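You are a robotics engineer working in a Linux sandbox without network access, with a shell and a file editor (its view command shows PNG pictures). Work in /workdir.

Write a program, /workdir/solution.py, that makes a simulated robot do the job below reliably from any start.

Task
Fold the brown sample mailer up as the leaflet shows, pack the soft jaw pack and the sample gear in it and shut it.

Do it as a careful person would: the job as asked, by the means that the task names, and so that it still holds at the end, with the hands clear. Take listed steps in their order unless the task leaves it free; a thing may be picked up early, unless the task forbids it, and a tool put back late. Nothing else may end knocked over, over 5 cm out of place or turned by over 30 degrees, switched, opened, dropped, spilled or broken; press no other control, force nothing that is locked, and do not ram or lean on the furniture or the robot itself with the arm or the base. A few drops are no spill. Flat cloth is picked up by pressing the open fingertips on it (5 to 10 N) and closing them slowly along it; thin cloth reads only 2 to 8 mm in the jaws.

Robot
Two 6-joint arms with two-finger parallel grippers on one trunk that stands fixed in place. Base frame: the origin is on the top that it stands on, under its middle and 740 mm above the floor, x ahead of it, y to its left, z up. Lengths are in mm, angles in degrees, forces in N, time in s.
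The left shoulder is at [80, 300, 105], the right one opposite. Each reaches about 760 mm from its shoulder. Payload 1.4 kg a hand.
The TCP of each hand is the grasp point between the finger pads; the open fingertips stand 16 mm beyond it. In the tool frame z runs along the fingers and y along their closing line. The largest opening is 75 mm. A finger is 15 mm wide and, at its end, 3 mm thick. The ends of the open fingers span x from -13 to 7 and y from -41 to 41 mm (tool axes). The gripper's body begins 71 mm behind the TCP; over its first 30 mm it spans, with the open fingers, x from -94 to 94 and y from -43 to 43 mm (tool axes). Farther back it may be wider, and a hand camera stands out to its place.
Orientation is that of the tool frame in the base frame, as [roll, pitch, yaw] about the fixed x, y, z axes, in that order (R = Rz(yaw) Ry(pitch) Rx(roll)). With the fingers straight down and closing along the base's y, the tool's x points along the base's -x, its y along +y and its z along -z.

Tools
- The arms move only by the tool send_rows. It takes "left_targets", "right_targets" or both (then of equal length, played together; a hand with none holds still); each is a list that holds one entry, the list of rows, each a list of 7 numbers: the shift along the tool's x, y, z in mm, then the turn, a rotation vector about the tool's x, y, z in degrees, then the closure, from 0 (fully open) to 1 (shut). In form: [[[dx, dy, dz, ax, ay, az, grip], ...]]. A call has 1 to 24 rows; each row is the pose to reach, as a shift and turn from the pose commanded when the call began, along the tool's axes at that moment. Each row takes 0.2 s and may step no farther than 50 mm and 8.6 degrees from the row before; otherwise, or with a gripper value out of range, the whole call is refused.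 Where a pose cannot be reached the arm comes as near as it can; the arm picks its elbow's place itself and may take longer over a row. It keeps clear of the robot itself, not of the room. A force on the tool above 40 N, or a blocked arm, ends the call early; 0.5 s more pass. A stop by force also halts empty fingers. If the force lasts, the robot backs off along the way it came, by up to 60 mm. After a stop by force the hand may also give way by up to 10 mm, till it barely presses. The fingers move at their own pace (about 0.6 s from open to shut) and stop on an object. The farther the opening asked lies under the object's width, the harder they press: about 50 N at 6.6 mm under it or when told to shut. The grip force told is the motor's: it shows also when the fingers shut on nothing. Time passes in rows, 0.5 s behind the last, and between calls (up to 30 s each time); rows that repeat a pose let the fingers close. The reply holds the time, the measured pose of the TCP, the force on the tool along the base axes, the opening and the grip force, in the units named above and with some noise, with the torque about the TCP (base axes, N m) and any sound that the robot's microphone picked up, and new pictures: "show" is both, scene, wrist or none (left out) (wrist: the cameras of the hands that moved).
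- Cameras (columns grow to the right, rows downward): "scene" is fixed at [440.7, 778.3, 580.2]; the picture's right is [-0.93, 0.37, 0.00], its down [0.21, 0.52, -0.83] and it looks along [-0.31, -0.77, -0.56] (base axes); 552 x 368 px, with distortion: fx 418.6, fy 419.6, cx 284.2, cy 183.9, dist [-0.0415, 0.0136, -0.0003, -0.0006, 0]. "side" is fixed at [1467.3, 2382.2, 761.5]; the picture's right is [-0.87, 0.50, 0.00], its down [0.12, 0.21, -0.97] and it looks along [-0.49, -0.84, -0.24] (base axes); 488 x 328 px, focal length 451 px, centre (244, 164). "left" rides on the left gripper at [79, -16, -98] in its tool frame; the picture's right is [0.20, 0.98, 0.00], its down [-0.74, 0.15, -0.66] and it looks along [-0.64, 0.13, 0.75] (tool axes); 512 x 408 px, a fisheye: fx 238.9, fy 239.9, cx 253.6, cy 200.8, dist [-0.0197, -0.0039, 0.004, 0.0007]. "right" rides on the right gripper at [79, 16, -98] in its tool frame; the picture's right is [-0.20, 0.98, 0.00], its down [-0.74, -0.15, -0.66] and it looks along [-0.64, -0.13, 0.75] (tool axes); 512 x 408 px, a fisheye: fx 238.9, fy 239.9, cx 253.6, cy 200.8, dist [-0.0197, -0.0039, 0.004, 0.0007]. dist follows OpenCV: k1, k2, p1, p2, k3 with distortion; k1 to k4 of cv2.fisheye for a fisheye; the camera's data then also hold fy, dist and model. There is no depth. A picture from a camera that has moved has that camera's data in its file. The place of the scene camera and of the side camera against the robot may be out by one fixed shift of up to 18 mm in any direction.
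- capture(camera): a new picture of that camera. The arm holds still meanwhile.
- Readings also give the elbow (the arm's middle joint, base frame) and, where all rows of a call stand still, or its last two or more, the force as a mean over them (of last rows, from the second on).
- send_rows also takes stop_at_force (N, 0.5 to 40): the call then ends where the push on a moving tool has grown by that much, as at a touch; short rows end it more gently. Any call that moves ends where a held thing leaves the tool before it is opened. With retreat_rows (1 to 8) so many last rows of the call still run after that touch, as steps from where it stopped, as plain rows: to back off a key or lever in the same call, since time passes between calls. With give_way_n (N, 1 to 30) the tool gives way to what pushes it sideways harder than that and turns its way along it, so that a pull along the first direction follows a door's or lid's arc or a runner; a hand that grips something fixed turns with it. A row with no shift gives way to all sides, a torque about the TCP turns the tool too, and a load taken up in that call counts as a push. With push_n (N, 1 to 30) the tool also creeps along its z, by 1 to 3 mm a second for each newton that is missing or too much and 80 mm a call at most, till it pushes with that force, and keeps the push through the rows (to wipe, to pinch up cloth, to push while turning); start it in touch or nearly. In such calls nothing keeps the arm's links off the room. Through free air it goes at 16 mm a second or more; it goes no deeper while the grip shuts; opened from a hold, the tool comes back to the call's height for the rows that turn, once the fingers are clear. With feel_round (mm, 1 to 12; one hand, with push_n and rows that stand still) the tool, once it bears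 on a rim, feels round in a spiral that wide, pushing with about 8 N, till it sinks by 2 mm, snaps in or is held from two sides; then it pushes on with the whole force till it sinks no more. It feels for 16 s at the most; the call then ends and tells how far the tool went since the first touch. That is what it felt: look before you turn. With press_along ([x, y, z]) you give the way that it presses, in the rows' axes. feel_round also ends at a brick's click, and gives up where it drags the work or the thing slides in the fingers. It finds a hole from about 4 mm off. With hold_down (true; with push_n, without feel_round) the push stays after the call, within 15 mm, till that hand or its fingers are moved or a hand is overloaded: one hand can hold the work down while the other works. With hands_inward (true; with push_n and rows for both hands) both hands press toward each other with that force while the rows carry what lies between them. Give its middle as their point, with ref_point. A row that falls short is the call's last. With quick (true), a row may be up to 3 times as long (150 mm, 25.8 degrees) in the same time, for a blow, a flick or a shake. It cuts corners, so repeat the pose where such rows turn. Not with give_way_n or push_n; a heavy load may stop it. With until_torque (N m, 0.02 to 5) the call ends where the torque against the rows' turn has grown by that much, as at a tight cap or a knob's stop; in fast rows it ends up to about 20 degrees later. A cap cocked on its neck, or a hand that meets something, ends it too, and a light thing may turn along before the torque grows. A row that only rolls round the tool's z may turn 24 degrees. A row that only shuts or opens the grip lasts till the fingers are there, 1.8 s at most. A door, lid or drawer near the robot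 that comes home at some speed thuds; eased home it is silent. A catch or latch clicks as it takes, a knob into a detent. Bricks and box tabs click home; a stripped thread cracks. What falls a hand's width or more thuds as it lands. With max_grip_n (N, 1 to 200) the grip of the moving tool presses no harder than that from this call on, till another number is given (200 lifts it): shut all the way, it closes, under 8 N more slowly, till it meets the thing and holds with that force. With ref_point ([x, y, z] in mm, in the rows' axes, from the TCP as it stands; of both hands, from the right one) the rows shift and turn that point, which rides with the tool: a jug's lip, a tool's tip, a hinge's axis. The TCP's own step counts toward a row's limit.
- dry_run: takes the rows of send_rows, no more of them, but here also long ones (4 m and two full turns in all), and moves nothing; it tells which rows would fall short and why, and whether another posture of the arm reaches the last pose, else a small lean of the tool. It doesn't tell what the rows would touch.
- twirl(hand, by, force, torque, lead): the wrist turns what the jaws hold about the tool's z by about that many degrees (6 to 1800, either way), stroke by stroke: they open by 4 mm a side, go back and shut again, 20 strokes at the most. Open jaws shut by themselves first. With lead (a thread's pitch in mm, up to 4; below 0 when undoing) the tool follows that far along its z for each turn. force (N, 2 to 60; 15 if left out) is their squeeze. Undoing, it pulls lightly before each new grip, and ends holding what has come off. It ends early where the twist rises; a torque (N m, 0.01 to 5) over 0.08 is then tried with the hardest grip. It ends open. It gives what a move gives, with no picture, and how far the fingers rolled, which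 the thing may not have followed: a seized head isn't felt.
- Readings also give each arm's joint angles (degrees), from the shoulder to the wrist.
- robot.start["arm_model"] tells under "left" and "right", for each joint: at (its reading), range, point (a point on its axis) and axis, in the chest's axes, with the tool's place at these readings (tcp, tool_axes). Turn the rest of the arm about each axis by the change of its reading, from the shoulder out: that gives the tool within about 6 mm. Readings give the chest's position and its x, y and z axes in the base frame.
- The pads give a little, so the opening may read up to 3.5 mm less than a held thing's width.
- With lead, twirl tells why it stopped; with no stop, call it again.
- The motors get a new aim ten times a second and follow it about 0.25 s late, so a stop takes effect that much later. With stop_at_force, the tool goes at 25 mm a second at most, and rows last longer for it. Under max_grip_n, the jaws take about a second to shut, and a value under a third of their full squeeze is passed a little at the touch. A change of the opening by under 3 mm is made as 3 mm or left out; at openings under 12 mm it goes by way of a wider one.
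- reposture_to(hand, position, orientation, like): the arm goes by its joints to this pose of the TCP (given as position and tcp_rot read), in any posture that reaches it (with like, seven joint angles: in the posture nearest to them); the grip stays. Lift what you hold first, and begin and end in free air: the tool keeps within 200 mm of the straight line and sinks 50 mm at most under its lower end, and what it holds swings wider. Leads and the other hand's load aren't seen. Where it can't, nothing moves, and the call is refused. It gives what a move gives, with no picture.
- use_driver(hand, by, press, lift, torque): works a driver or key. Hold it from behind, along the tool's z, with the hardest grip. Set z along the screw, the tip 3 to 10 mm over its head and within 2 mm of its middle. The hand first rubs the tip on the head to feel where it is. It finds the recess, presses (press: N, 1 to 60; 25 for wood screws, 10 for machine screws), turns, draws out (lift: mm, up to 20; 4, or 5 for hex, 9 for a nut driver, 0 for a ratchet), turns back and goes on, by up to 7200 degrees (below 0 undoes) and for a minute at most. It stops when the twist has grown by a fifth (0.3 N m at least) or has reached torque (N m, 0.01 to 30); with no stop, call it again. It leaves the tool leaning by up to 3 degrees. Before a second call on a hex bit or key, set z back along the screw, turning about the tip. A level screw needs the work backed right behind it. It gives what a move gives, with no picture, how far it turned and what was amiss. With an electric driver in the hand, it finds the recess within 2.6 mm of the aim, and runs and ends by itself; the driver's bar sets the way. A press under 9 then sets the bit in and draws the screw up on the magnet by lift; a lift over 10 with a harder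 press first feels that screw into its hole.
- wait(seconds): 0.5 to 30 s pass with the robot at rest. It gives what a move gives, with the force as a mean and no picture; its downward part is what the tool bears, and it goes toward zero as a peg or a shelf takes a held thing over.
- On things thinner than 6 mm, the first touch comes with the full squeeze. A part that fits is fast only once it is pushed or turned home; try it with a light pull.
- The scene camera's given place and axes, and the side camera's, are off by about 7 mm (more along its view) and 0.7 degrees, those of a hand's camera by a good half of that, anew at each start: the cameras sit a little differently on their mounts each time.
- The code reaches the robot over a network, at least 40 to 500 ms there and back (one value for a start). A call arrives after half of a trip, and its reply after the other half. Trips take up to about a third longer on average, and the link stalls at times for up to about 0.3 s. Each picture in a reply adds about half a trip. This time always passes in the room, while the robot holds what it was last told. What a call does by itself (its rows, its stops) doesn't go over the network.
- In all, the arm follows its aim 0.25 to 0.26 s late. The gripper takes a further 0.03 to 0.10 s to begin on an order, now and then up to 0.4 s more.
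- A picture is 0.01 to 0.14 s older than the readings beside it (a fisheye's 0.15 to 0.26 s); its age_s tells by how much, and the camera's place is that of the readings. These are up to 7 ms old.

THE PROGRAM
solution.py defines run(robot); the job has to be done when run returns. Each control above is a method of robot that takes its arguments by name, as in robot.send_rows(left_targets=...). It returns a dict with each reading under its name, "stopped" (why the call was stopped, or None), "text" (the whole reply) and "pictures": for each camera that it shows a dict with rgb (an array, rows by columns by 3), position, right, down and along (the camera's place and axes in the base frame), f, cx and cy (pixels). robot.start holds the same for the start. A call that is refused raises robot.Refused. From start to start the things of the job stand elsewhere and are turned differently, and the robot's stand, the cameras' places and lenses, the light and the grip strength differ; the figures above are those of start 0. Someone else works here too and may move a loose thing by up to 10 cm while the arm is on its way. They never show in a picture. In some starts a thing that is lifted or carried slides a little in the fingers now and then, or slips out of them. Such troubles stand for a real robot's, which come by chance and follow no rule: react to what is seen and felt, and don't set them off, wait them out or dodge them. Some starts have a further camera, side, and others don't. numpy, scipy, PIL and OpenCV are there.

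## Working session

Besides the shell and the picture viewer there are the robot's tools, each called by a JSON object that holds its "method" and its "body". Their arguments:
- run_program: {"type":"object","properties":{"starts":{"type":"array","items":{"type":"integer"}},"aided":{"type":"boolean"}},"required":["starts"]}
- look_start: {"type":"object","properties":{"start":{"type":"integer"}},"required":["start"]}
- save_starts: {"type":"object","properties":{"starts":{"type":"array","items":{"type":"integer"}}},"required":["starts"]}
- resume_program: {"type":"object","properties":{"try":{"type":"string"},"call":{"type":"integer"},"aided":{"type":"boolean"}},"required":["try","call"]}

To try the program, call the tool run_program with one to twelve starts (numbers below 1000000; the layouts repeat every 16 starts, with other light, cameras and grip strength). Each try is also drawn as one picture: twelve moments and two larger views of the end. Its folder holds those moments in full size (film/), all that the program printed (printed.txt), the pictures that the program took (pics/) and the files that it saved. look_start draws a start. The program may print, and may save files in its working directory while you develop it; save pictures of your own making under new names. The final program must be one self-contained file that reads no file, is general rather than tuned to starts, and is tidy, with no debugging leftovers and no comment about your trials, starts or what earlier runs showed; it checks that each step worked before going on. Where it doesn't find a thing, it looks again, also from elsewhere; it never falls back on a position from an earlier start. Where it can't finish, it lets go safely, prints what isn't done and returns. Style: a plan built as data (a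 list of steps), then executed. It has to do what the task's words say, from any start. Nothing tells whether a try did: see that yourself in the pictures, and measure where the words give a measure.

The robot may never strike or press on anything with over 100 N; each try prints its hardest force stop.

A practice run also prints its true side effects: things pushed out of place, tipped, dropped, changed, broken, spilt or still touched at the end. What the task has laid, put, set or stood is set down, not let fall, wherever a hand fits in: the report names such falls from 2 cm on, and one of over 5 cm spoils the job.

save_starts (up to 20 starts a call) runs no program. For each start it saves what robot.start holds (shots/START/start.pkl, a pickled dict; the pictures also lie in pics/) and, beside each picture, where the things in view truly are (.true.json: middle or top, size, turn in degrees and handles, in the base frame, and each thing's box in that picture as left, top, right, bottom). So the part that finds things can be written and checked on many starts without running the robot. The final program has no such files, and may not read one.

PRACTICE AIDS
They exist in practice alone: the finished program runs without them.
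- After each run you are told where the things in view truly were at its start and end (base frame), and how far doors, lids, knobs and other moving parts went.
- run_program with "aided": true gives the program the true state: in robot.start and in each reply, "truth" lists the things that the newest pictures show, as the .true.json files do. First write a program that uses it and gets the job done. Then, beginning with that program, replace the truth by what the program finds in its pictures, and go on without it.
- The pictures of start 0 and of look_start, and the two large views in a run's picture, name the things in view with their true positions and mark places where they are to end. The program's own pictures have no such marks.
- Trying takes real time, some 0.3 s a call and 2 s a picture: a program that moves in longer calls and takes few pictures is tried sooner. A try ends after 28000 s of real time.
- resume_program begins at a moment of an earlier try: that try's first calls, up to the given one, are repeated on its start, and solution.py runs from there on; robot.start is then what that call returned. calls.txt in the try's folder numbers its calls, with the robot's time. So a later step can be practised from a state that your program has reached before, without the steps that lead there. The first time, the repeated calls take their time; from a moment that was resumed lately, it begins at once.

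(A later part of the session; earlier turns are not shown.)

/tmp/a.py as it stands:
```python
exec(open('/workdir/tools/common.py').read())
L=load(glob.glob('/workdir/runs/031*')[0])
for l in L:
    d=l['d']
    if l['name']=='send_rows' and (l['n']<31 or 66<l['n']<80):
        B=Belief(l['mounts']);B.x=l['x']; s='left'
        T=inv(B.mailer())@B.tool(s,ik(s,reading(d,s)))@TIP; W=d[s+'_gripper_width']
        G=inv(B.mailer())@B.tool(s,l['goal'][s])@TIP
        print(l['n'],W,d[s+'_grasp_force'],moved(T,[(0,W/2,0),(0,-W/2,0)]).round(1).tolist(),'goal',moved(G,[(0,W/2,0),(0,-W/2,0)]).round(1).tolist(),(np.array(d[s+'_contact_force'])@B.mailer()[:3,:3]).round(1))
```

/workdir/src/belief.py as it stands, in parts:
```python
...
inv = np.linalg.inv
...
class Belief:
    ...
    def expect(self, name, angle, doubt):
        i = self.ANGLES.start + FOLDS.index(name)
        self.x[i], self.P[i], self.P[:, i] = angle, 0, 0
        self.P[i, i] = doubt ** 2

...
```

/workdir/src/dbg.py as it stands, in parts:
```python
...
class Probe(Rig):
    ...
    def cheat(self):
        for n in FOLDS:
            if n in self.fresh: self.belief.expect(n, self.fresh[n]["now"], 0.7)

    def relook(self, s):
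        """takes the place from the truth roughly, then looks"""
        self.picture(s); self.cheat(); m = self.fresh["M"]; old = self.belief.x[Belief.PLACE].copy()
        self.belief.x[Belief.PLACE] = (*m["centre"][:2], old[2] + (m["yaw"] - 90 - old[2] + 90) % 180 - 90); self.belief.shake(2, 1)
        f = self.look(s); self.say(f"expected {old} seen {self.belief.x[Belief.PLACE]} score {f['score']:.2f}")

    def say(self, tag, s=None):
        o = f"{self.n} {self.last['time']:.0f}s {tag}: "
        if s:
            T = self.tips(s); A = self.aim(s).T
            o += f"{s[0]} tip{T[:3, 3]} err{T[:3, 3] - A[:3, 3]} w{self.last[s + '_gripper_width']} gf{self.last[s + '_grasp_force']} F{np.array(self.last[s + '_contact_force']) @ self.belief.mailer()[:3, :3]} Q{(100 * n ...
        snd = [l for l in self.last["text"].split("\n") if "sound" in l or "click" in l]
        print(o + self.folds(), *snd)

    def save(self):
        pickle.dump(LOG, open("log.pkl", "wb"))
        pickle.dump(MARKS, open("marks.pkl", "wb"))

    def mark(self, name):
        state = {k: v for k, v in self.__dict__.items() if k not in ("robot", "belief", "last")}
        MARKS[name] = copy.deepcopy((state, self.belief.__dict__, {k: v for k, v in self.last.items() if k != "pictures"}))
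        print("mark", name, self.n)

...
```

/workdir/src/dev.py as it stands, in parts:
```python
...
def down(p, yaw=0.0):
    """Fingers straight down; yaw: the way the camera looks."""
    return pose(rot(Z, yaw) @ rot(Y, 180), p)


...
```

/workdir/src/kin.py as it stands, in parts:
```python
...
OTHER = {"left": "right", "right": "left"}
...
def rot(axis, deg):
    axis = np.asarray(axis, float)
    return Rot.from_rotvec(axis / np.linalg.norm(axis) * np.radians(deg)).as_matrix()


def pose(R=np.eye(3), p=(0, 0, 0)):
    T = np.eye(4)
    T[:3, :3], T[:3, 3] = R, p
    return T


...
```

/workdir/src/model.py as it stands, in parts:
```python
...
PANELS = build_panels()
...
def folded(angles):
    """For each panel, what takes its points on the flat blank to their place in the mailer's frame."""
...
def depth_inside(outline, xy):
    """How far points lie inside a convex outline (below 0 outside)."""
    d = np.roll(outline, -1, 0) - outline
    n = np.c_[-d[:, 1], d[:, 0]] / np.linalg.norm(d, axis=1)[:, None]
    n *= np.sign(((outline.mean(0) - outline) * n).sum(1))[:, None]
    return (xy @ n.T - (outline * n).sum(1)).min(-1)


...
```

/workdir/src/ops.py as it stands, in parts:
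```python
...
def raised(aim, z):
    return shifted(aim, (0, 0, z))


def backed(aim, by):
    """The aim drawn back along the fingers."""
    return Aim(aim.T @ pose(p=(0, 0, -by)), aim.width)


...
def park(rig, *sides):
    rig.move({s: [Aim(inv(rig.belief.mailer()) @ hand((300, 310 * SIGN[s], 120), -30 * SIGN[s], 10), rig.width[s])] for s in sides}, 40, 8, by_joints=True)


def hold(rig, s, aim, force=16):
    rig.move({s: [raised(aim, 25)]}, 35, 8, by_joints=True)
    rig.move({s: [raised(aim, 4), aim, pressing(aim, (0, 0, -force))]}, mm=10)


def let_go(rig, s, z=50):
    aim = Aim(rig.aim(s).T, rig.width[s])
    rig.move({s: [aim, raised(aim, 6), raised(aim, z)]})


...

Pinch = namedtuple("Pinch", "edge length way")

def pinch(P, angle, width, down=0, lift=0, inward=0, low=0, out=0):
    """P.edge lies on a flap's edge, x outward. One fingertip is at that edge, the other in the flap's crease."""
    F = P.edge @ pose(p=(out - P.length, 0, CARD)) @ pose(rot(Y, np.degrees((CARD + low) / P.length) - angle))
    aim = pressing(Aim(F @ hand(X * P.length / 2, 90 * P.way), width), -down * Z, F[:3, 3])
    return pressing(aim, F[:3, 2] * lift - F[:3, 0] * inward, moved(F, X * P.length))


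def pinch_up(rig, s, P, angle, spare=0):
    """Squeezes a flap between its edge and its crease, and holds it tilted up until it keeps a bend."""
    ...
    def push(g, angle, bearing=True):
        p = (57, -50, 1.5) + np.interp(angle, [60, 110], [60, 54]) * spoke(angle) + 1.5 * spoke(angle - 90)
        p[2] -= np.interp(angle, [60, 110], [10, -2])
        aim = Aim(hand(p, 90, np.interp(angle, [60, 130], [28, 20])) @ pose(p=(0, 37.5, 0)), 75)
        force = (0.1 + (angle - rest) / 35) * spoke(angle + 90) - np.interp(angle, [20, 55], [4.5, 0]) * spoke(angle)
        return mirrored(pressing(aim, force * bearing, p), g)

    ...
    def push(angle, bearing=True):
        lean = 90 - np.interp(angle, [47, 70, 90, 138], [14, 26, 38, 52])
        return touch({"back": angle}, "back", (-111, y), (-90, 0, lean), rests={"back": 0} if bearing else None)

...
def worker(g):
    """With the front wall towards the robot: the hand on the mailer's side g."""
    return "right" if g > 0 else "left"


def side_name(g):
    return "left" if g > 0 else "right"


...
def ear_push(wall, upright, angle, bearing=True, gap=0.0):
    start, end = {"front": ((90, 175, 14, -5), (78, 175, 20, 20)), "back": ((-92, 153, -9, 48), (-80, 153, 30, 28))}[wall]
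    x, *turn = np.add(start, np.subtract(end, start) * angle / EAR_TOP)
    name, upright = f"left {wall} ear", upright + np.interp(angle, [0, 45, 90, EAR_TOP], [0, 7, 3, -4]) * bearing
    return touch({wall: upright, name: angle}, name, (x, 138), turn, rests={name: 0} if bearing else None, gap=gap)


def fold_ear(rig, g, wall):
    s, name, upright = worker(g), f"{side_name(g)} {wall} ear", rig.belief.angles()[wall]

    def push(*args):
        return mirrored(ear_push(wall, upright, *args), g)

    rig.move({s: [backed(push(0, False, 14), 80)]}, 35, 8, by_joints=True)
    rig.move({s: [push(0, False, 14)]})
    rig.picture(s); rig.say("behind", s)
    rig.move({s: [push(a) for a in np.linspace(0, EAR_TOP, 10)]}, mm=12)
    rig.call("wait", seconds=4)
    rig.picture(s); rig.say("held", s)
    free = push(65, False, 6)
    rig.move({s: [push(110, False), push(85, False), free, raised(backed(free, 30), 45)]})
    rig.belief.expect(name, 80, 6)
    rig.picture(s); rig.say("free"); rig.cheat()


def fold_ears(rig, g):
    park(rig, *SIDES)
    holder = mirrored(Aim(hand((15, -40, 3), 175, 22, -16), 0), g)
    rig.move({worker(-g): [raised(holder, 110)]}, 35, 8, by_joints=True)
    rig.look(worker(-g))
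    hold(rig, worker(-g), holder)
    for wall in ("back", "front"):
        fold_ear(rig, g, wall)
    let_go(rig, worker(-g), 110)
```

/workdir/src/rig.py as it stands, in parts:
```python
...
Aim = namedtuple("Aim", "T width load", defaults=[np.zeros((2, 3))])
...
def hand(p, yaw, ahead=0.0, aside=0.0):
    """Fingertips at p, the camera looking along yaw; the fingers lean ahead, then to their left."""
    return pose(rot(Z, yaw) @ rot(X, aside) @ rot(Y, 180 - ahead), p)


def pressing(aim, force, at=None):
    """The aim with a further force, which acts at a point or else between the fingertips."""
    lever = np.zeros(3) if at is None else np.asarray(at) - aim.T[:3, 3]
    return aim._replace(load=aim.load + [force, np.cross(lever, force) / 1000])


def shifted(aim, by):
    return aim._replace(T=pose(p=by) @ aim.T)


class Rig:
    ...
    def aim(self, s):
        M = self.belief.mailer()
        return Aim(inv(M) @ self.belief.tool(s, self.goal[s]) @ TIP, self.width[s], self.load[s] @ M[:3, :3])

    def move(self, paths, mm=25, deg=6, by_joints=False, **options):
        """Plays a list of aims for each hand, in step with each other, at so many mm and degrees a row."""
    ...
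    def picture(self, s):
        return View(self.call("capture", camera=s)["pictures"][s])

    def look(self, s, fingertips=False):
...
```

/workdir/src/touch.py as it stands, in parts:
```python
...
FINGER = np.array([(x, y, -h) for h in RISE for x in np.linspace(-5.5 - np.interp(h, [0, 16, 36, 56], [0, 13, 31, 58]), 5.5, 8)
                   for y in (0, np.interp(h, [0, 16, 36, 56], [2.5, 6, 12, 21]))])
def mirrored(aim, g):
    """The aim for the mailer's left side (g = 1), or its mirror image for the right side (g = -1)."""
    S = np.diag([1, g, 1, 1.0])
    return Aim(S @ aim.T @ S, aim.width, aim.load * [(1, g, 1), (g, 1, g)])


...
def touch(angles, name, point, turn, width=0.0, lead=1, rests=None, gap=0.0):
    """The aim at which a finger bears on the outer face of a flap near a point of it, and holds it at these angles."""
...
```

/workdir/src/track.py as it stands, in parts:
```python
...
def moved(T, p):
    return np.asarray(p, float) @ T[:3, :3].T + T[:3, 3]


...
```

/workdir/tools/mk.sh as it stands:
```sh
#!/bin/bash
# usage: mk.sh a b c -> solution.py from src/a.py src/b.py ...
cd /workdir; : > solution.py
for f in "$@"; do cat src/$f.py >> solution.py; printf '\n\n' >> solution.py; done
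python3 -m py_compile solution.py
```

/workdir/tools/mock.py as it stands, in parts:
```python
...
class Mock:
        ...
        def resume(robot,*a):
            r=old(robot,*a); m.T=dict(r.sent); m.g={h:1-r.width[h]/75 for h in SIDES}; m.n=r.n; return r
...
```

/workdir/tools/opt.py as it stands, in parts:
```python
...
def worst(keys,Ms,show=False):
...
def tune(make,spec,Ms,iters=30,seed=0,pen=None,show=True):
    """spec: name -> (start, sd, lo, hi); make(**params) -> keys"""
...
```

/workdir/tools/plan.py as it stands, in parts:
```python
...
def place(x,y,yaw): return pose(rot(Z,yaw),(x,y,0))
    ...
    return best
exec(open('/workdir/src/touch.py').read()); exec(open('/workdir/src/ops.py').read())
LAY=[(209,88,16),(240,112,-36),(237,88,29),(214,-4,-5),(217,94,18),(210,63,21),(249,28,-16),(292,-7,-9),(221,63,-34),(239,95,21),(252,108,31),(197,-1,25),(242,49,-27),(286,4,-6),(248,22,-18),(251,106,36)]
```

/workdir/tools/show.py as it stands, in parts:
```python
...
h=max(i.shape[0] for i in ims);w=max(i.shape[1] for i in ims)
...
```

```bash
cd /workdir; cat > /tmp/o3.py <<'EOF'
exec(open('/workdir/tools/opt.py').read())
Ms=[place(285,0,180)]
B={'front':76,'back':76,'tuck':13,'lid':4,'left front ear':85,'left back ear':85,'right front ear':90,'right back ear':90,'right outer':90,'right top':90,'right inner':90}
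# (y,z) of the inner fingertip, lean, width, outer, top, inner
PATH=[(240,5,52,0,0,0,14),(212,3,52,0,0,0,14),(185,40,55,0,18,9,22),(150,42,55,10,38,0,14),(125,48,52,20,60,0,14),(100,54,50,25,90,0,14),(95,82,50,28,86,5,18),(62,92,45,55,90,25,35),(48,58,19,55,90,55,60),(65,35,5,35,90,75,80),(90,32,0,10,90,90,90)]
def make(x0,x1,yaw,ah0,ah1,hx,hy,hyaw,hah,has):
    K=[]; H=Aim(hand((hx,hy,3),hyaw,hah,has),0)
    for k,(y,z,lean,w,o,t,i) in enumerate(PATH):
        u=k/(len(PATH)-1)
        A=dict(B,**{'left outer':o,'left top':t,'left inner':i})
        T=pose(p=(x0+(x1-x0)*u,y,z))@pose(rot(X,-lean))@hand((0,0,0),yaw,ah0+(ah1-ah0)*u)@pose(p=(0,-w/2,0))
        K.append(({'right':Aim(T,w),'left':H},A,('left outer','left top','left inner')))
    if sys.argv[1]=='ears':
      for wall in('back','front'):
        for a in(70,135):
            K.append(({'right':ear_push(wall,74,a),'left':H},{**B,'left front ear':0,'left back ear':80*(wall=='front'),f'left {wall} ear':a},(f'left {wall} ear',)))
    return K
for seed in (0,1):
  tune(make,dict(x0=(20,8,-10,35),x1=(20,8,0,30),yaw=(180,1,179,181),ah0=(10,8,-20,30),ah1=(15,8,0,30),hx=(15,10,-30,30),hy=(-35,10,-70,0),hyaw=(175,20,90,270),hah=(15,8,-10,35),has=(-10,8,-30,10)),Ms,35,seed,show=seed==0)
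EOF
export OMP_NUM_THREADS=1; (python3 /tmp/o3.py no > /tmp/a.txt &  python3 /tmp/o3.py ears > /tmp/b.txt; wait); cat /tmp/a.txt; grep "^[-0-9]" /tmp/b.txt
```

```text
-1 {'x0': 34, 'x1': 30, 'yaw': 179, 'ah0': -1, 'ah1': 30, 'hx': 16, 'hy': -51, 'hyaw': 180, 'hah': 13, 'has': -2}
    l:motor/card=11 r:floor=12 l:fing/right inner=18 r:self=37 [ 34. 240.   5.] [ 16. -51.   3.]
    l:motor/card=11 r:floor=13 l:fing/right inner=18 r:self=31 [ 34. 212.   3.] [ 16. -51.   3.]
    l:motor/card=11 l:fing/right inner=18 r:self=28 r:base=30 [ 33. 185.  40.] [ 16. -51.   3.]
    l:motor/card=11 r:plate/card=16 l:fing/right inner=18 r:q3=21 [ 33. 153.  38.] [ 16. -51.   3.]
    l:motor/card=11 r:plate/card=13 r:q3=15 l:fing/right inner=18 [ 33. 131.  40.] [ 16. -51.   3.]
    r:fing/left front ear=1 r:q3=11 l:motor/card=11 l:fing/right inner=18 [ 32. 108.  44.] [ 16. -51.   3.]
    l:motor/card=11 r:q3=14 r:fing/left front ear=15 l:fing/right inner=18 [ 32. 104.  71.] [ 16. -51.   3.]
    r:fing/left front ear=5 l:motor/card=11 r:q3=16 l:fing/right inner=18 [32. 81. 73.] [ 16. -51.   3.]
    r:fing/left front ear=6 l:motor/card=11 l:fing/right inner=18 hh=30 [31. 74. 49.] [ 16. -51.   3.]
    r:fing/left front ear=1 hh=6 l:motor/card=11 l:fing/right inner=18 [31. 82. 33.] [ 16. -51.   3.]
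    r:fing/left front ear=-1 hh=9 l:motor/card=11 l:fing/right inner=18 [30. 95. 32.] [ 16. -51.   3.]
-1 {'x0': 29, 'x1': 30, 'yaw': 180, 'ah0': -2, 'ah1': 30, 'hx': 14, 'hy': -46, 'hyaw': 177, 'hah': 13, 'has': -2}
-1 {'x0': 33, 'x1': 30, 'yaw': 179, 'ah0': -4, 'ah1': 29, 'hx': 17, 'hy': -51, 'hyaw': 180, 'hah': 13, 'has': -3}
-2 {'x0': 14, 'x1': 30, 'yaw': 180, 'ah0': -2, 'ah1': 30, 'hx': 12, 'hy': -43, 'hyaw': 178, 'hah': 14, 'has': -6}
```

```bash
cd /workdir; sed -i "s/A,('left outer','left top','left inner')))/A,('left outer','left top','left inner','left front ear','left back ear')))/; s/(90,32,0,10,90,90,90)/(90,32,-3,10,90,90,90)/" /tmp/o3.py
python3 - <<'EOF'
s=open('/tmp/o3.py').read()
s=s[:s.index('for seed in')]+'''
for hyaw,hah,has,seed in eval(sys.argv[2]):
  tune(make,dict(x0=(25,8,-10,35),x1=(20,8,0,30),yaw=(180,1,179,181),ah0=(5,8,-20,30),ah1=(20,8,0,30),hx=(15,10,-35,35),hy=(-35,10,-55,10),hyaw=(hyaw,20,30,300),hah=(hah,8,-30,40),has=(has,8,-40,40)),Ms,35,seed,show=False)
'''
open('/tmp/o3.py','w').write(s)
EOF
export OMP_NUM_THREADS=1; (python3 /tmp/o3.py no "[(175,15,-10,0),(120,25,0,0),(90,25,10,1)]" > /tmp/a.txt &  python3 /tmp/o3.py no "[(175,30,-5,0),(240,0,-20,0),(140,25,-5,1)]" > /tmp/b.txt; wait); cat /tmp/a.txt /tmp/b.txt
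```

```text
9 {'x0': 17, 'x1': 28, 'yaw': 181, 'ah0': 0, 'ah1': 30, 'hx': 20, 'hy': -53, 'hyaw': 181, 'hah': 12, 'has': -5}
12 {'x0': 3, 'x1': 28, 'yaw': 179, 'ah0': 1, 'ah1': 27, 'hx': 6, 'hy': -14, 'hyaw': 92, 'hah': 38, 'has': 2}
12 {'x0': -8, 'x1': 28, 'yaw': 180, 'ah0': -2, 'ah1': 28, 'hx': 2, 'hy': -15, 'hyaw': 92, 'hah': 38, 'has': 4}
8 {'x0': 20, 'x1': 30, 'yaw': 179, 'ah0': 1, 'ah1': 30, 'hx': 17, 'hy': -51, 'hyaw': 176, 'hah': 13, 'has': -5}
9 {'x0': 12, 'x1': 27, 'yaw': 181, 'ah0': 0, 'ah1': 30, 'hx': 17, 'hy': -49, 'hyaw': 176, 'hah': 13, 'has': -6}
12 {'x0': 6, 'x1': 28, 'yaw': 179, 'ah0': -1, 'ah1': 30, 'hx': 2, 'hy': -33, 'hyaw': 92, 'hah': 30, 'has': 4}
```

```bash
cd /workdir; python3 - <<'EOF'
s=open('/tmp/o3.py').read()
s=s[:s.index('for hyaw,hah')]+'''
worst(make(8,28,180,0,28,2,-26,90,33,3),Ms,True)
'''
open('/tmp/o4.py','w').write(s)
EOF
python3 /tmp/o4.py ears
```

```text
    l:motor/card=11 r:floor=15 l:fing/right top=24 l:floor=41 [  8. 240.   5.] [  2. -26.   3.]
    l:motor/card=11 r:floor=12 l:fing/right top=24 r:q5=40 [ 10. 212.   3.] [  2. -26.   3.]
    l:motor/card=11 l:fing/right top=24 r:q5=34 l:floor=41 [ 12. 185.  40.] [  2. -26.   3.]
    l:motor/card=11 r:plate/card=16 l:fing/right top=24 r:q3=26 [ 14. 153.  38.] [  2. -26.   3.]
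    l:motor/card=11 r:plate/card=14 r:q3=20 l:fing/right top=24 [ 16. 131.  40.] [  2. -26.   3.]
    l:motor/card=11 r:q3=16 l:fing/right top=24 r:plate/card=32 [ 18. 108.  44.] [  2. -26.   3.]
    l:motor/card=11 r:q3=18 l:fing/right top=24 l:floor=41 [ 20. 104.  71.] [  2. -26.   3.]
    l:motor/card=11 r:q3=20 l:fing/right top=24 hh=32 [22. 81. 73.] [  2. -26.   3.]
    l:motor/card=11 hh=14 l:fing/right top=24 r:q3=40 [24. 74. 49.] [  2. -26.   3.]
    l:motor/card=11 hh=17 l:fing/right top=24 r:plate/card=36 [26. 82. 33.] [  2. -26.   3.]
    l:motor/card=11 hh=19 l:fing/right top=24 r:fing/front=29 [28. 95. 32.] [  2. -26.   3.]
    l:motor/card=11 r:q3=21 l:fing/right top=24 r:plate/card=26 [-25. 117.  37.] [  2. -26.   3.]
    l:motor/card=11 hh=16 r:plate/card=21 l:fing/right top=24 [-34.  67.  34.] [  2. -26.   3.]
    l:motor/card=11 l:fing/right top=24 r:motor/card=37 l:floor=41 [ 25. 117.  35.] [  2. -26.   3.]
    l:motor/card=11 l:fing/right top=24 hh=28 r:fing/front=29 [31. 70. 33.] [  2. -26.   3.]
```

```bash
cd /workdir; python3 - <<'EOF'
p='/workdir/src/ops.py'; s=open(p).read()
a=s.index('def fold_ears')
s=s[:a]+'''def hold_base(rig, g):
    """The hand that isn't on side g presses the base down."""
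    holder = mirrored(Aim(hand((6, -26, 3), 90, 33, 5), 0), g)
    rig.move({worker(-g): [shifted(holder, (10, -50 * g, 110))]}, 35, 8, by_joints=True)
    rig.look(worker(-g))
    hold(rig, worker(-g), holder)


def release_base(rig, g):
    let_go(rig, worker(-g), 40)
    rig.move({worker(-g): [shifted(rig.aim(worker(-g)), (10, -50 * g, 70))]})


def fold_ears(rig, g):
    park(rig, worker(g))
    hold_base(rig, g)
    for wall in ("back", "front"):
        fold_ear(rig, g, wall)
    release_base(rig, g)
'''
open(p,'w').write(s)
EOF
tools/mk.sh kin cam model track belief rig touch dbg ops e14; OMP_NUM_THREADS=1 python3 tools/mock.py 4
```

```text
mock done 147 calls 104 s
```

{"method": "resume_program", "body": {"try": "035_start4", "call": 82, "aided": true}}

```text
start 4: the program ran to its end; ended at 323 s after 65 calls; force stops 0; side effects: none; picture: runs/036_start4/film.png
truly, at the start (base frame, mm): brown sample mailer middle [217.0, 94.0, 2.0], turned 108.0 degrees; soft jaw pack middle [228.0, 372.0, 10.0], turned 27.0 degrees; brown sample mailer inside top [213.0, 93.0, 3.0], turned 108.0 degrees; sample gear middle [283.0, -300.0, 9.0], turned 20.0 degrees; thumb nut middle [315.0, -388.0, 7.0], turned 90.0 degrees; brown sample mailer right front ear middle [260.0, 235.0, 2.0], turned to -0.0 degrees (shut 90.0, open 0.0); thumb nut middle [250.0, -388.0, 7.0], turned 90.0 degrees; brown sample mailer front wall middle [299.0, 122.0, 2.0], turned to 0.0 degrees (shut 90.0, open 0.0); saddle clamp middle [255.0, -468.0, 8.0], turned 97.0 degrees; brown sample mailer right outer wall middle [176.0, 216.0, 2.0], turned to 0.0 degrees (shut 90.0, open 0.0); brown sample mailer right wall top middle [166.0, 248.0, 2.0], turned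 to -0.0 degrees (shut 90.0, open 0.0); ribbed hand grip middle [165.0, -379.0, 24.0], turned 90.0 degrees; brown sample mailer left inner wall middle [279.0, -92.0, 2.0], turned to 0.0 degrees (shut 90.0, open 0.0); brown sample mailer right inner wall middle [155.0, 280.0, 2.0], turned to 0.0 degrees (shut 90.0, open 0.0); knob holder middle [165.0, -378.0, 4.0], turned 90.0 degrees; brown sample mailer left wall top middle [269.0, -60.0, 2.0], turned to 0.0 degrees (shut 90.0, open 0.0)
truly, at the end (base frame, mm): brown sample mailer middle [288.0, 4.0, 2.0], turned -87.0 degrees; soft jaw pack middle [228.0, 372.0, 10.0], turned 27.0 degrees; brown sample mailer inside top [292.0, 4.0, 3.0], turned -87.0 degrees; sample gear middle [283.0, -300.0, 9.0], turned 20.0 degrees; brown sample mailer left front ear middle [226.0, 119.0, 31.0], turned to 15.9 degrees (shut 90.0, open 0.0); brown sample mailer right front ear middle [235.0, -120.0, 31.0], turned to 4.7 degrees (shut 90.0, open 0.0); brown sample mailer right back ear middle [339.0, -93.0, 38.0], turned to 79.5 degrees (shut 90.0, open 0.0); brown sample mailer left back ear middle [327.0, 106.0, 38.0], turned to 79.0 degrees (shut 90.0, open 0.0); brown sample mailer front wall middle [226.0, 0.0, 31.0], turned to 78.5 degrees (shut 90.0, open 0.0); brown sample mailer right lid wing middle [390.0, -100.0, 111.0], turned to 0.4 degrees (shut 90.0, open 0.0); brown sample mailer left outer wall middle [281.0, 132.0, 2.0], turned to 0.0 degrees (shut 90.0, open 0.0); brown sample mailer left wall top middle [279.0, 166.0, 2.0], turned to 0.6 degrees (shut 90.0, open 0.0); brown sample mailer right outer wall middle [296.0, -125.0, 2.0], turned to 0.0 degrees (shut 90.0, open 0.0); brown sample mailer left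 lid wing middle [378.0, 119.0, 111.0], turned to -1.2 degrees (shut 90.0, open 0.0); brown sample mailer left inner wall middle [277.0, 199.0, 2.0], turned to 0.0 degrees (shut 90.0, open 0.0); brown sample mailer lid middle [383.0, 9.0, 111.0], turned to 4.4 degrees (shut 90.0, open 0.0)
truly, parts that move: brown sample mailer right front ear turns from 90 (shut) to 0 (open) degrees: -0 at the start, -0.1 to 16.8 on the way, 4.7 at the end; brown sample mailer front wall turns from 90 (shut) to 0 (open) degrees: 0 at the start, 0 to 107.4 on the way, 78.5 at the end; brown sample mailer right outer wall turns from 90 (shut) to 0 (open) degrees: 0 at the start, -3.5 to 0.2 on the way, 0 at the end; brown sample mailer right wall top turns from 90 (shut) to 0 (open) degrees: -0 at the start, -0.1 to 3.3 on the way, 1.2 at the end; brown sample mailer left inner wall turns from 90 (shut) to 0 (open) degrees: 0 at the start, 0 to 0 on the way, 0 at the end; brown sample mailer right inner wall turns from 90 (shut) to 0 (open) degrees: 0 at the start, 0 to 0 on the way, 0 at the end; brown sample mailer left wall top turns from 90 (shut) to 0 (open) degrees: 0 at the start, 0 to 0.6 on the way, 0.6 at the end; brown sample mailer back wall turns from 90 (shut) to 0 (open) degrees: 0 at the start, 0 to 131 on the way, 68.4 at the end
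left [-1, 35]
87 188s gripped: l tip[ 56.5 -34.3  38.2] err[-0.5  0.7  0.7] w2.7 gf14.8 F[-0.8 -1.6  0.8] Q[15  7  3] M[256.0, 114.0, 2.0] -269.0 t0 front=70 back=74 lid=4 tuck=13 rw=-1
91 194s expected [285.  30. 140.] seen [282.  36. 140.] score 0.34: M[282.0, 36.0, 2.0] -220.0 t0 front=78 back=71 lid=4 rw=-1
left [1, 35]
97 211s gripped: l tip[56.4 35.5 38.4] err[-0.6  0.5  0.9] w2.7 gf20.2 F[ 2.1 -1.  -0.5] Q[-1  9  0] M[282.0, 36.0, 2.0] -220.0 t0 front=78 back=71 lid=4 rw=-1
101 216s expected [285.   0. 180.] seen [283.    2.  180.3] score 0.49: M[279.0, 3.0, 2.0] -180.0 t0 front=78 back=69 lid=4
mark p2 101
109 231s behind: r tip[-93.8 138.   22.5] err[ 1.1 -0.  -2. ] w0.0 gf38.9 F[-0.1  1.3  1.4] Q[ 2 -3  2] M[280.0, 2.0, 2.0] -180.0 t0 front=78 back=69 lid=4
112 241s held: r tip[-38.2  64.   38.3] err[-1.5 -3.4  2. ] w0.0 gf39.1 F[ 0.3  0.7 -0.3] Q[ 0 -1  3] M[280.0, 2.0, 2.0] -180.0 t0 front=78 back=67 lid=4 lbe=136
114 245s free: M[280.0, 2.0, 2.0] -180.0 t0 front=78 back=67 lbe=80
117 250s behind: r tip[ 99.6 140.3  24.9] err[-0.6  2.3 -1.4] w0.0 gf38.4 F[ 1.2 -0.3  0.1] Q[ 3 -2 -4] M[280.0, 2.0, 2.0] -180.0 t0 front=78 back=67 lid=4 lbe=80
120 260s held: r tip[ 50.7 119.3  23.6] err[22.7 49.2 -7.8] w0.0 gf38.8 F[ 3.6 13.8 13.7] Q[-17  31 -32] M[280.0, 2.0, 3.0] -180.0 t1 front=107 back=67 lid=4 lo=-4 lt=3 lfe=17 lbe=80 ro=1
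122 263s free: M[287.0, 3.0, 2.0] -177.0 t0 front=78 back=67 lid=4 lt=1 lfe=5 lbe=80
mark ears1 124
132 286s behind: l tip[ -94.1 -136.3   22.1] err[ 1.7  1.7 -1.1] w0.0 gf35.1 F[ 1.1 -0.6  0.4] Q[ 4 -3 -1] M[288.0, 3.0, 2.0] -177.0 t0 front=78 back=67 lid=4 lt=1 lfe=5 lbe=80 rw=-1
135 296s held: l tip[-39.  -64.3  38.3] err[-1.3  3.1  1.3] w0.0 gf35.4 F[ 0.8 -0.8  0.5] Q[-1 -3  0] M[288.0, 3.0, 2.0] -177.0 t0 front=78 back=68 lid=4 lt=1 lfe=5 lbe=80 rbe=136 rw=-1
137 299s free: M[288.0, 3.0, 2.0] -177.0 t0 front=78 back=68 lt=1 lfe=5 lbe=80 rbe=79 rw=-1
140 304s behind: l tip[  99.5 -138.6   25. ] err[-0.7 -0.6 -1.3] w0.0 gf35.8 F[-0.1  0.7  0.6] Q[ 0 -3  0] M[288.0, 4.0, 2.0] -177.0 t0 front=78 back=68 lid=4 lt=1 lfe=5 lbe=80 rbe=79
143 315s held: l tip[  42.3 -125.    27.5] err[ 14.3 -54.9  -3.9] w0.0 gf35.1 F[  3.5 -14.8  15.2] Q[ 6 20 24] M[288.0, 3.0, 2.0] -177.0 t0 front=94 back=68 lid=4 lt=1 lfe=5 lbe=80 rfe=34 rbe=79
145 318s free: M[288.0, 3.0, 2.0] -177.0 t0 front=78 back=68 lt=1 lfe=5 lbe=80 rfe=16 rbe=79 rw=-1
mark ears-1 147
```

```bash
cd /workdir; cat >> tools/opt.py <<'EOF'
def tip_slope(aim,angles,name,lead=0):
    """by how many degrees the finger's upper part stands off the panel it touches"""
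    o=aim.width/2; P=np.vstack([FINGER*(1,k,1)+(0,k*o,0) for k in ((1,-1) if not lead else (lead,))]); h=-P[:,2]
    P=moved(inv(folded(angles)[name])@aim.T,P); m=(h>7)&(depth_inside(PANELS[name][3],P[:,:2])>-4); t=h<1
    return np.degrees(np.arcsin(np.clip((P[t,2].max()-P[m,2])/h[m],-1,1))).min() if m.any() else 40
EOF
cat > /tmp/o2.py <<'EOF'
exec(open('/workdir/tools/opt.py').read())
Ms=[place(285,0,180)]
wall=sys.argv[1]; sg=1 if wall=='front' else -1; n=f'left {wall} ear'; TOP=135
H=Aim(hand((6,-26,3),90,33,5),0); S=[]
def make(y0,y1,ah0,ah1,as0,as1,h0,h1):
    K=[]; S.clear()
    for a in (-8,0,35,70,105,TOP):
        A={'front':76,'back':70,'tuck':13,'lid':4,n:max(a,0)}; u=max(a,0)/TOP
        if wall=='front': A['left back ear']=80
        A[wall]+=np.interp(a,[0,45,90,TOP],[0,7,3,-4])
        p=touch(A,n,(sg*(h0+(h1-h0)*u),139),(y0+(y1-y0)*u,ah0+(ah1-ah0)*u,as0+(as1-as0)*u),gap=12*(a<0))
        K.append(({'right':p} if a<100 else {'right':p,'left':H},A,(n,))); S.append(tip_slope(p,A,n))
    return K
pen=lambda **p: 1.5*max(0,10-min(S))
for y0,y1,a0,a1,s0,s1,seed in eval(sys.argv[2]):
  tune(make,dict(y0=(y0,15,90,350),y1=(y1,15,90,350),ah0=(a0,10,-40,42),ah1=(a1,10,-40,42),as0=(s0,12,-60,60),as1=(s1,12,-60,60),h0=(82,4,76,90),h1=(78,3,76,80)),Ms,45,seed,pen=pen,show=False); print(np.round(S))
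EOF
export OMP_NUM_THREADS=1; (python3 /tmp/o2.py front "[(130,190,25,20,35,20,0),(140,160,30,20,30,30,1)]" > /tmp/a.txt &  python3 /tmp/o2.py front "[(300,300,25,35,-35,-25,0),(270,210,25,25,-35,20,0)]" > /tmp/b.txt; wait); cat /tmp/a.txt /tmp/b.txt; python3 tools/show.py 36 4 0.62 109 112 114 117 120 122 135 143
```

```text
-9 {'y0': 149, 'y1': 155, 'ah0': 42, 'ah1': 1, 'as0': 43, 'as1': 30, 'h0': 83, 'h1': 80}
[ 9.  9. 22. 14. 11. 18.]
-7 {'y0': 149, 'y1': 160, 'ah0': 42, 'ah1': -9, 'as0': 41, 'as1': 19, 'h0': 81, 'h1': 79}
[ 7.  7. 14. 10. 10. 23.]
8 {'y0': 331, 'y1': 315, 'ah0': -21, 'ah1': 42, 'as0': -25, 'as1': -45, 'h0': 90, 'h1': 76}
[10. 10. 11. 11. 11. 11.]
5 {'y0': 306, 'y1': 317, 'ah0': -6, 'ah1': 42, 'as0': -34, 'as1': -35, 'h0': 90, 'h1': 77}
[ 7.  7. 15.  8. 10. 17.]
```

View /workdir/pics/m.png

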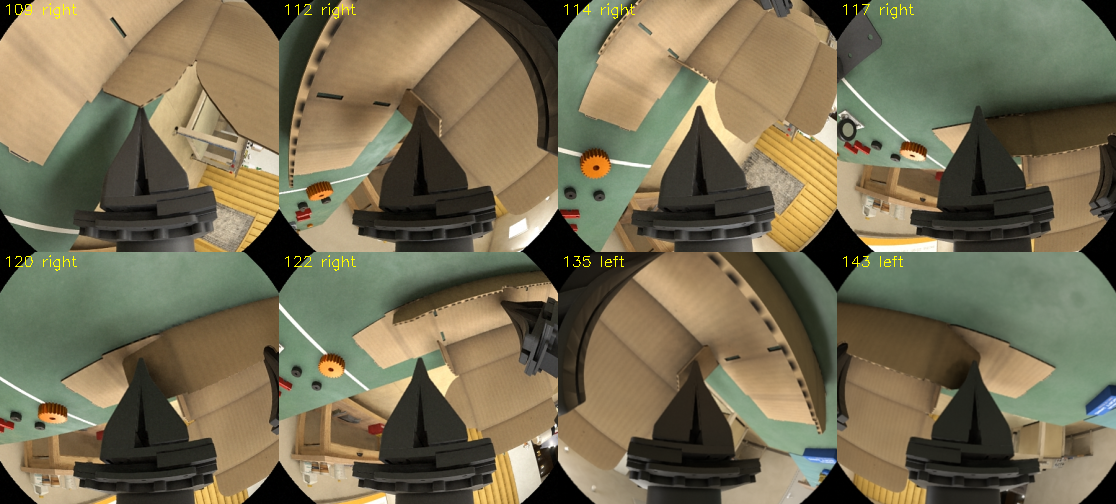

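```bash
cd /workdir; sed -i 's/max(0,10-min(S))/max(0,-3-min(S[:3]),4-min(S[3:]))/; s/show=False); print/show=seed==0); print/' /tmp/o2.py
export OMP_NUM_THREADS=1; (python3 /tmp/o2.py front "[(306,310,0,35,-25,-30,0),(320,300,0,35,-20,-30,1)]" > /tmp/a.txt &  python3 /tmp/o2.py front "[(290,300,10,35,-25,-25,2),(280,230,20,35,-25,10,1)]" > /tmp/b.txt; wait); cat /tmp/a.txt /tmp/b.txt
```

```text
13 {'y0': 316, 'y1': 313, 'ah0': -6, 'ah1': 40, 'as0': -23, 'as1': -36, 'h0': 89, 'h1': 80}
    r:q3=16 r:plate/card=58 r:fing/front=64 r:floor=69 [ 84. 139.  28.]
    r:q3=18 r:fing/front=53 r:plate/card=56 r:floor=72 [ 72. 139.  31.]
    r:q3=17 r:fing/front=34 r:plate/card=57 r:floor=80 [ 40. 134.  34.]
    r:q3=19 r:fing/left back ear=36 r:plate/card=57 r:floor=73 [ 22. 115.  35.]
    l:plate/card=13 r:q3=21 r:fing/front=28 l:floor=40 [20. 89. 36.] [  6. -26.   3.]
    l:plate/card=18 r:q3=19 r:fing/front=20 r:floor=35 [31. 68. 34.] [  6. -26.   3.]
[-2. -2.  6.  4.  7. 10.]
13 {'y0': 322, 'y1': 312, 'ah0': -9, 'ah1': 42, 'as0': -21, 'as1': -37, 'h0': 90, 'h1': 77}
[-2. -2.  4.  5.  8. 11.]
13 {'y0': 328, 'y1': 313, 'ah0': -11, 'ah1': 41, 'as0': -18, 'as1': -37, 'h0': 87, 'h1': 80}
[-3. -3.  2.  4.  8. 11.]
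12 {'y0': 275, 'y1': 313, 'ah0': 15, 'ah1': 42, 'as0': -25, 'as1': -35, 'h0': 90, 'h1': 76}
[-3. -3.  3.  4.  9. 13.]
```

```bash
cd /workdir; python3 - <<'EOF'
p='/workdir/src/ops.py'; s=open(p).read()
s=s.replace('"front": ((90, 175, 14, -5), (78, 175, 20, 20))','"front": ((88, 312, -5, -24), (78, 312, 41, -36))')
s+='''

def lift_side(rig, g):
    s = worker(g)
    park(rig, OTHER[s])
    P = Pinch(pose(rot(Z, 90 * g), (35, 225.7 * g, 0)), 57, g)
    any(pinch_up(rig, s, P, 34, spare) for spare in (0, 1.5, -1, 0))
    rig.belief.expect(side_name(g) + " inner", 14, 3)


# The leading fingertip's y and z, the hand's lean, the opening, and the force along y and z.
ROLL = np.array([(242, 5, 52, 0, 0, 0), (212, 3, 52, 0, 0, 0), (185, 40, 55, 0, 0, 0.3), (150, 42, 55, 0, -0.5, 0.6), (125, 48, 52, 18, -1, 0.5),
                 (100, 54, 50, 25, -1.8, 0), (95, 82, 50, 28, -1.1, -0.2), (62, 92, 45, 55, -0.9, -0.9), (48, 58, 19, 55, -1, -1.3),
                 (65, 35, 5, 35, -2.2, -0.9), (90, 32, -3, 10, -3, 0)])


def roll(u):
    y, z, lean, width, *force = (np.interp(u, range(len(ROLL)), column) for column in ROLL.T)
    T = pose(rot(X, -lean), (8 + 2 * u, y, z)) @ hand((0, 0, 0), 180, 2.8 * u) @ pose(p=(0, -width / 2, 0))
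    return pressing(Aim(T, width), (0, *force))


def roll_side(rig, g):
    s = worker(g)
    hold_base(rig, g)
    rig.move({s: [mirrored(raised(roll(0), 50), g)]}, 35, 8, by_joints=True, max_grip_n=25)
    rig.move({s: [mirrored(roll(0), g)]})
    for k in range(1, len(ROLL)):
        rig.move({s: [mirrored(roll(u), g) for u in np.linspace(k - 1, k, 5)[1:]]}, mm=12)
        rig.picture(s); rig.say(f"roll {k}", s)
    rig.move({s: [mirrored(roll(10), g)._replace(width=0)] * 5})
    rig.picture(s); rig.say("squeezed", s)
    free = mirrored(Aim(roll(10).T, 30), g)
    rig.move({s: [free] * 3 + [backed(free, 70)]})
    for part in ("outer", "top", "inner", "front ear", "back ear"):
        rig.belief.expect(f"{side_name(g)} {part}", 90, 2)
    rig.picture(s); rig.say("free"); rig.cheat()
    release_base(rig, g)
'''
open(p,'w').write(s)
EOF
cat > src/e15.py <<'EOF'
def run(robot):
    r = Probe.resume(robot, "036", "p2")
    try:
        for g in (1, -1):
            fold_ears(r, g)
        r.mark("ears")
        lift_side(r, -1); r.relook("left")
        r.mark("lifted")
        roll_side(r, -1)
        r.mark("rolled")
    finally:
        r.save()
EOF
tools/mk.sh kin cam model track belief rig touch dbg ops e15; OMP_NUM_THREADS=1 python3 tools/mock.py 4
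```

```text
mock done 193 calls 135 scall 110 fold_ears>fold_ear:923  {'hh': 6}
call 134 fold_ears>fold_ear:923  {'hh': 6}
call 140 fold_ears>fold_ear:920 T {'l:base': 6}
call 156 <genexpr>>pinch_up:814  {'l:motor/card': -2, 'l:plate/card': -4}
call 158 <genexpr>>pinch_up:819  {'l:plate/card': -4, 'l:motor/card': -1}
call 166 run>roll_side:976 T {'l:motor/card': 2}
```

```bash
cd /workdir; cat > /tmp/o5.py <<'EOF'
exec(open('/workdir/tools/opt.py').read())
for back in (67,76):
 for ears in (0,80):
  for x,t in ((35,34),(43,34),(43,30)):
    A={'front':78,'back':back,'tuck':13,'lid':4,'left front ear':ears,'left back ear':ears}
    P=Pinch(pose(rot(Z,90),(x,225.7,0)),57,1)
    print(back,ears,x,t,end=''); worst([({'right':pinch(P,t,57)},A,())],[place(285,0,180)],True)
EOF
python3 /tmp/o5.py
```

```text
67 0 35 34    r:motor/card=6 r:fing/left back ear=22 r:q4=25 r:floor=58 [ 35. 193.  18.]
67 0 43 34    r:motor/card=13 r:fing/left front ear=14 r:q4=25 r:floor=58 [ 43. 193.  18.]
67 0 43 30    r:motor/card=14 r:fing/left front ear=16 r:q4=30 r:floor=62 [ 43. 194.  16.]
67 80 35 34    r:fing/left back ear=4 r:motor/card=6 r:q4=25 r:floor=58 [ 35. 193.  18.]
67 80 43 34    r:fing/left back ear=4 r:plate/card=7 r:q4=25 r:floor=58 [ 43. 193.  18.]
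67 80 43 30    r:fing/left back ear=9 r:plate/card=13 r:q4=30 r:floor=62 [ 43. 194.  16.]
76 0 35 34    r:motor/card=-11 r:fing/left back ear=11 r:q4=25 r:floor=58 [ 35. 193.  18.]
76 0 43 34    r:motor/card=-5 r:fing/left front ear=14 r:q4=25 r:floor=58 [ 43. 193.  18.]
76 0 43 30    r:motor/card=-8 r:fing/left front ear=16 r:q4=30 r:floor=62 [ 43. 194.  16.]
76 80 35 34    r:motor/card=-11 r:fing/left back ear=4 r:q4=25 r:floor=58 [ 35. 193.  18.]
76 80 43 34    r:motor/card=-5 r:fing/left back ear=4 r:q4=25 r:floor=58 [ 43. 193.  18.]
76 80 43 30    r:motor/card=-8 r:fing/left back ear=13 r:q4=30 r:floor=62 [ 43. 194.  16.]
```

```bash
cd /workdir; python3 - <<'EOF'
p='/workdir/src/ops.py'; s=open(p).read()
s=s.replace('namedtuple("Pinch", "edge length way")','namedtuple("Pinch", "edge length way ahead", defaults=[0])')
s=s.replace('hand(X * P.length / 2, 90 * P.way), width)','hand((P.length / 2, 0, P.ahead / 12), 90 * P.way, P.ahead), width)')
s=s.replace('(35, 225.7 * g, 0)), 57, g)','(36, 225.7 * g, 0)), 57, g, 10)')
s=s.replace('pinch_up(rig, s, P, 34, spare)','pinch_up(rig, s, P, 33, spare)')
s=s.replace("hand((6, -26, 3), 90, 33, 5)","hand((6, -29, 3), 90, 33, 5)")
s=s.replace("rig.move({s: [backed(push(0, False, 14), 80)]}, 35, 8, by_joints=True)","rig.move({s: [raised(backed(push(0, False, 14), 30), 55)]}, 35, 8, by_joints=True)")
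s=s.replace("    hold_base(rig, g)\n    rig.move({s: [mirrored(raised(roll(0), 50), g)]}, 35, 8, by_joints=True, max_grip_n=25)","    rig.move({s: [mirrored(raised(roll(0), 50), g)]}, 35, 8, by_joints=True, max_grip_n=25)\n    hold_base(rig, g)")
open(p,'w').write(s)
EOF
cat > src/e15.py <<'EOF'
def run(robot):
    r = Probe.resume(robot, "036", "p2")
    try:
        for g in (-1, 1):
            lift_side(r, g); r.relook(worker(g))
        r.mark("lifted")
        for g in (1, -1):
            fold_ears(r, g)
        r.mark("ears")
        roll_side(r, -1)
        r.mark("rolled")
    finally:
        r.save()
EOF
tools/mk.sh kin cam model track belief rig touch dbg ops e15; OMP_NUM_THREADS=1 python3 tools/mock.py 4
```

```text
mock done 205 calls 150 scall 134 fold_ears>fold_ear:923  {'hh': 7}
call 158 fold_ears>fold_ear:923  {'hh': 7}
```

{"method": "resume_program", "body": {"try": "036_start4", "call": 101, "aided": true}}

```text
start 4: the program ran to its end; ended at 448 s after 104 calls; force stops 0; side effects: none; picture: runs/037_start4/film.png
truly, at the start (base frame, mm): brown sample mailer middle [217.0, 94.0, 2.0], turned 108.0 degrees; soft jaw pack middle [228.0, 372.0, 10.0], turned 27.0 degrees; brown sample mailer inside top [213.0, 93.0, 3.0], turned 108.0 degrees; sample gear middle [283.0, -300.0, 9.0], turned 20.0 degrees; thumb nut middle [315.0, -388.0, 7.0], turned 90.0 degrees; brown sample mailer right front ear middle [260.0, 235.0, 2.0], turned to -0.0 degrees (shut 90.0, open 0.0); thumb nut middle [250.0, -388.0, 7.0], turned 90.0 degrees; brown sample mailer front wall middle [299.0, 122.0, 2.0], turned to 0.0 degrees (shut 90.0, open 0.0); saddle clamp middle [255.0, -468.0, 8.0], turned 97.0 degrees; brown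 sample mailer right outer wall middle [176.0, 216.0, 2.0], turned to 0.0 degrees (shut 90.0, open 0.0); brown sample mailer right wall top middle [166.0, 248.0, 2.0], turned to -0.0 degrees (shut 90.0, open 0.0); ribbed hand grip middle [165.0, -379.0, 24.0], turned 90.0 degrees; brown sample mailer left inner wall middle [279.0, -92.0, 2.0], turned to 0.0 degrees (shut 90.0, open 0.0); brown sample mailer right inner wall middle [155.0, 280.0, 2.0], turned to 0.0 degrees (shut 90.0, open 0.0); knob holder middle [165.0, -378.0, 4.0], turned 90.0 degrees; brown sample mailer left wall top middle [269.0, -60.0, 2.0], turned to 0.0 degrees (shut 90.0, open 0.0)
truly, at the end (base frame, mm): brown sample mailer middle [282.0, 8.0, 2.0], turned -91.0 degrees; soft jaw pack middle [228.0, 372.0, 10.0], turned 27.0 degrees; brown sample mailer inside top [286.0, 8.0, 3.0], turned -91.0 degrees; sample gear middle [283.0, -300.0, 9.0], turned 20.0 degrees; brown sample mailer left front ear middle [239.0, 105.0, 38.0], turned to 85.4 degrees (shut 90.0, open 0.0); brown sample mailer left inner wall middle [284.0, 116.0, 77.0], turned to 61.3 degrees (shut 90.0, open 0.0); brown sample mailer right front ear middle [236.0, -89.0, 38.0], turned to 82.9 degrees (shut 90.0, open 0.0); brown sample mailer left wall top middle [284.0, 140.0, 56.0], turned to 24.9 degrees (shut 90.0, open 0.0); brown sample mailer left outer wall middle [284.0, 123.0, 27.0], turned to 57.1 degrees (shut 90.0, open 0.0); brown sample mailer right back ear middle [327.0, -92.0, 38.0], turned to 80.6 degrees (shut 90.0, open 0.0); brown sample mailer front wall middle [214.0, 9.0, 29.0], turned to 67.1 degrees (shut 90.0, open 0.0); brown sample mailer right lid wing middle [381.0, -103.0, 109.0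], turned to 0.4 degrees (shut 90.0, open 0.0); brown sample mailer right outer wall middle [281.0, -121.0, 2.0], turned to 0.1 degrees (shut 90.0, open 0.0); brown sample mailer left back ear middle [330.0, 106.0, 38.0], turned to 80.3 degrees (shut 90.0, open 0.0); brown sample mailer right wall top middle [280.0, -155.0, 2.0], turned to -1.2 degrees (shut 90.0, open 0.0); brown sample mailer lid middle [383.0, 7.0, 109.0], turned to 4.3 degrees (shut 90.0, open 0.0)
truly, parts that move: brown sample mailer right front ear turns from 90 (shut) to 0 (open) degrees: -0 at the start, -0.1 to 142.1 on the way, 82.9 at the end; brown sample mailer front wall turns from 90 (shut) to 0 (open) degrees: 0 at the start, 0 to 88.5 on the way, 67.1 at the end; brown sample mailer right outer wall turns from 90 (shut) to 0 (open) degrees: 0 at the start, -0.2 to 0.2 on the way, 0.1 at the end; brown sample mailer right wall top turns from 90 (shut) to 0 (open) degrees: -0 at the start, -1.3 to 1.5 on the way, -1.2 at the end; brown sample mailer left inner wall turns from 90 (shut) to 0 (open) degrees: 0 at the start, 0 to 105.2 on the way, 61.3 at the end; brown sample mailer right inner wall turns from 90 (shut) to 0 (open) degrees: 0 at the start, 0 to 31.1 on the way, 10.9 at the end; brown sample mailer left wall top turns from 90 (shut) to 0 (open) degrees: 0 at the start, -1.4 to 50.9 on the way, 24.9 at the end; brown sample mailer left front ear turns from 90 (shut) to 0 (open) degrees: -0.1 at the start, -0.1 to 146.7 on the way, 85.4 at the end
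lfe=83 lbe=81 rt=-1 ri=11 rfe=86 rbe=80
mark ears 173
181 407s roll 1: l tip[   6.6 -215.2    4.7] err[-3.4 -3.2  1.7] w0.4 gf0.0 F[-1.8 -3.4  2.4] Q[-2  0 -4] M[282.0, 7.0, 2.0] -181.0 t0 front=67 back=68 lid=4 lt=-1 lfe=83 lbe=81 rt=1 ri=15 rfe=86 rbe=80
183 410s roll 2: l tip[   9.7 -187.8   37.5] err[-2.3 -2.8 -2.5] w0.4 gf0.0 F[-0.6 -1.6 -0.1] Q[-1 -3 -1] M[282.0, 7.0, 2.0] -181.0 t0 front=67 back=68 lid=4 lt=-1 lfe=83 lbe=81 ro=12 rt=9 ri=26 rfe=86 rbe=80
185 412s roll 3: l tip[  11.4 -152.5   43.7] err[-2.6 -2.5  1.7] w0.4 gf0.0 F[-1.  -5.7  1.8] Q[-2  1  2] M[282.0, 7.0, 2.0] -181.0 t0 front=67 back=68 lt=-1 lfe=83 lbe=81 ro=42 rt=1 ri=16 rfe=86 rbe=80 rw=-1
187 415s roll 4: l tip[  12.9 -126.3   50.5] err[-3.1  4.2  9.6] w18.0 gf0.9 F[-1.1 -4.   3.4] Q[10 -3 -2] M[282.0, 7.0, 2.0] -181.0 t0 front=67 back=68 lt=-1 lfe=83 lbe=81 ro=73 rt=1 ri=15 rfe=86 rbe=82 rw=-1
189 417s roll 5: l tip[  13.4 -104.8   51.5] err[-4.6  3.2  7.1] w25.1 gf0.2 F[-1.3 -2.9  2.3] Q[10 -3  2] M[282.0, 7.0, 2.0] -181.0 t0 front=67 back=68 lt=-1 lfe=83 lbe=81 ro=96 rt=1 ri=15 rfe=104 rbe=105 rw=-1
191 420s roll 6: l tip[  18.  -102.9   75.2] err[-2.   1.1  3.9] w27.9 gf0.0 F[-1.2 -0.9  0.8] Q[ 0 -4 -2] M[282.0, 7.0, 2.0] -181.0 t0 front=67 back=68 lt=-1 lfe=83 lbe=81 ro=93 rt=2 ri=16 rfe=97 rbe=97 rw=-1
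193 422s roll 7: l tip[ 19.5 -82.8  73.6] err[-2.5 -1.4  1. ] w54.4 gf0.1 F[ 0.  -2.2  1.1] Q[ 4 -6 -3] M[282.0, 7.0, 2.0] -181.0 t0 front=67 back=67 lt=-1 lfe=83 lbe=81 ro=98 rt=13 ri=30 rfe=110 rbe=111 rw=-1
195 426s roll 8: l tip[ 19.9 -69.4  53.7] err[-4.1  4.6  4.6] w54.6 gf0.1 F[ 0.  -2.7  1.4] Q[ 7  3 -1] M[282.0, 7.0, 2.0] -181.0 t0 front=66 back=65 lt=-1 lfe=83 lbe=81 ro=99 rt=51 ri=37 rfe=116 rbe=115 rw=-1
197 428s roll 9: l tip[ 19.8 -69.7  51.3] err[-6.2 12.8 17.8] w44.2 gf15.0 F[ 3.  -7.1 10.4] Q[33 -3 -2] M[282.0, 7.0, 2.0] -181.0 t0 front=65 back=64 lt=-1 lfe=83 lbe=81 ro=100 rt=22 ri=81 rfe=116 rbe=114 rw=-1
199 431s roll 10: l tip[ 19.5 -71.7  53.1] err[-8.5 23.3 20.8] w40.2 gf22.5 F[ 2.7 -4.6 12.3] Q[34 -1 -8] M[282.0, 7.0, 2.0] -181.0 t0 front=66 back=64 lt=-1 lfe=83 lbe=81 ro=99 rt=14 ri=92 rfe=114 rbe=111 rw=-1
201 439s squeezed: l tip[ 19.6 -77.   53.1] err[-8.4 18.  20.9] w34.6 gf20.9 F[ 3.  -4.4 12.4] Q[15 -6  5] M[282.0, 7.0, 2.0] -181.0 t0 front=67 back=65 lt=-1 lfe=83 lbe=81 ro=96 rt=10 ri=105 rfe=106 rbe=104 rw=-1
203 442s free: M[282.0, 7.0, 2.0] -181.0 t0 front=67 back=66 lid=4 lt=-1 lfe=83 lbe=81 ro=57 rt=25 ri=61 rfe=85 rbe=80
mark rolled 205
```

```bash
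cd /workdir; python3 tools/show.py 37 3 1 crop=90,40,430,330 189 191 193 195 201 203; ls runs/037_start4/film | head -20
```

```text
00_175s.png
01_198s.png
02_211s.png
03_235s.png
04_250s.png
05_279s.png
06_298s.png
07_333s.png
08_351s.png
09_391s.png
10_412s.png
11_448s.png
```

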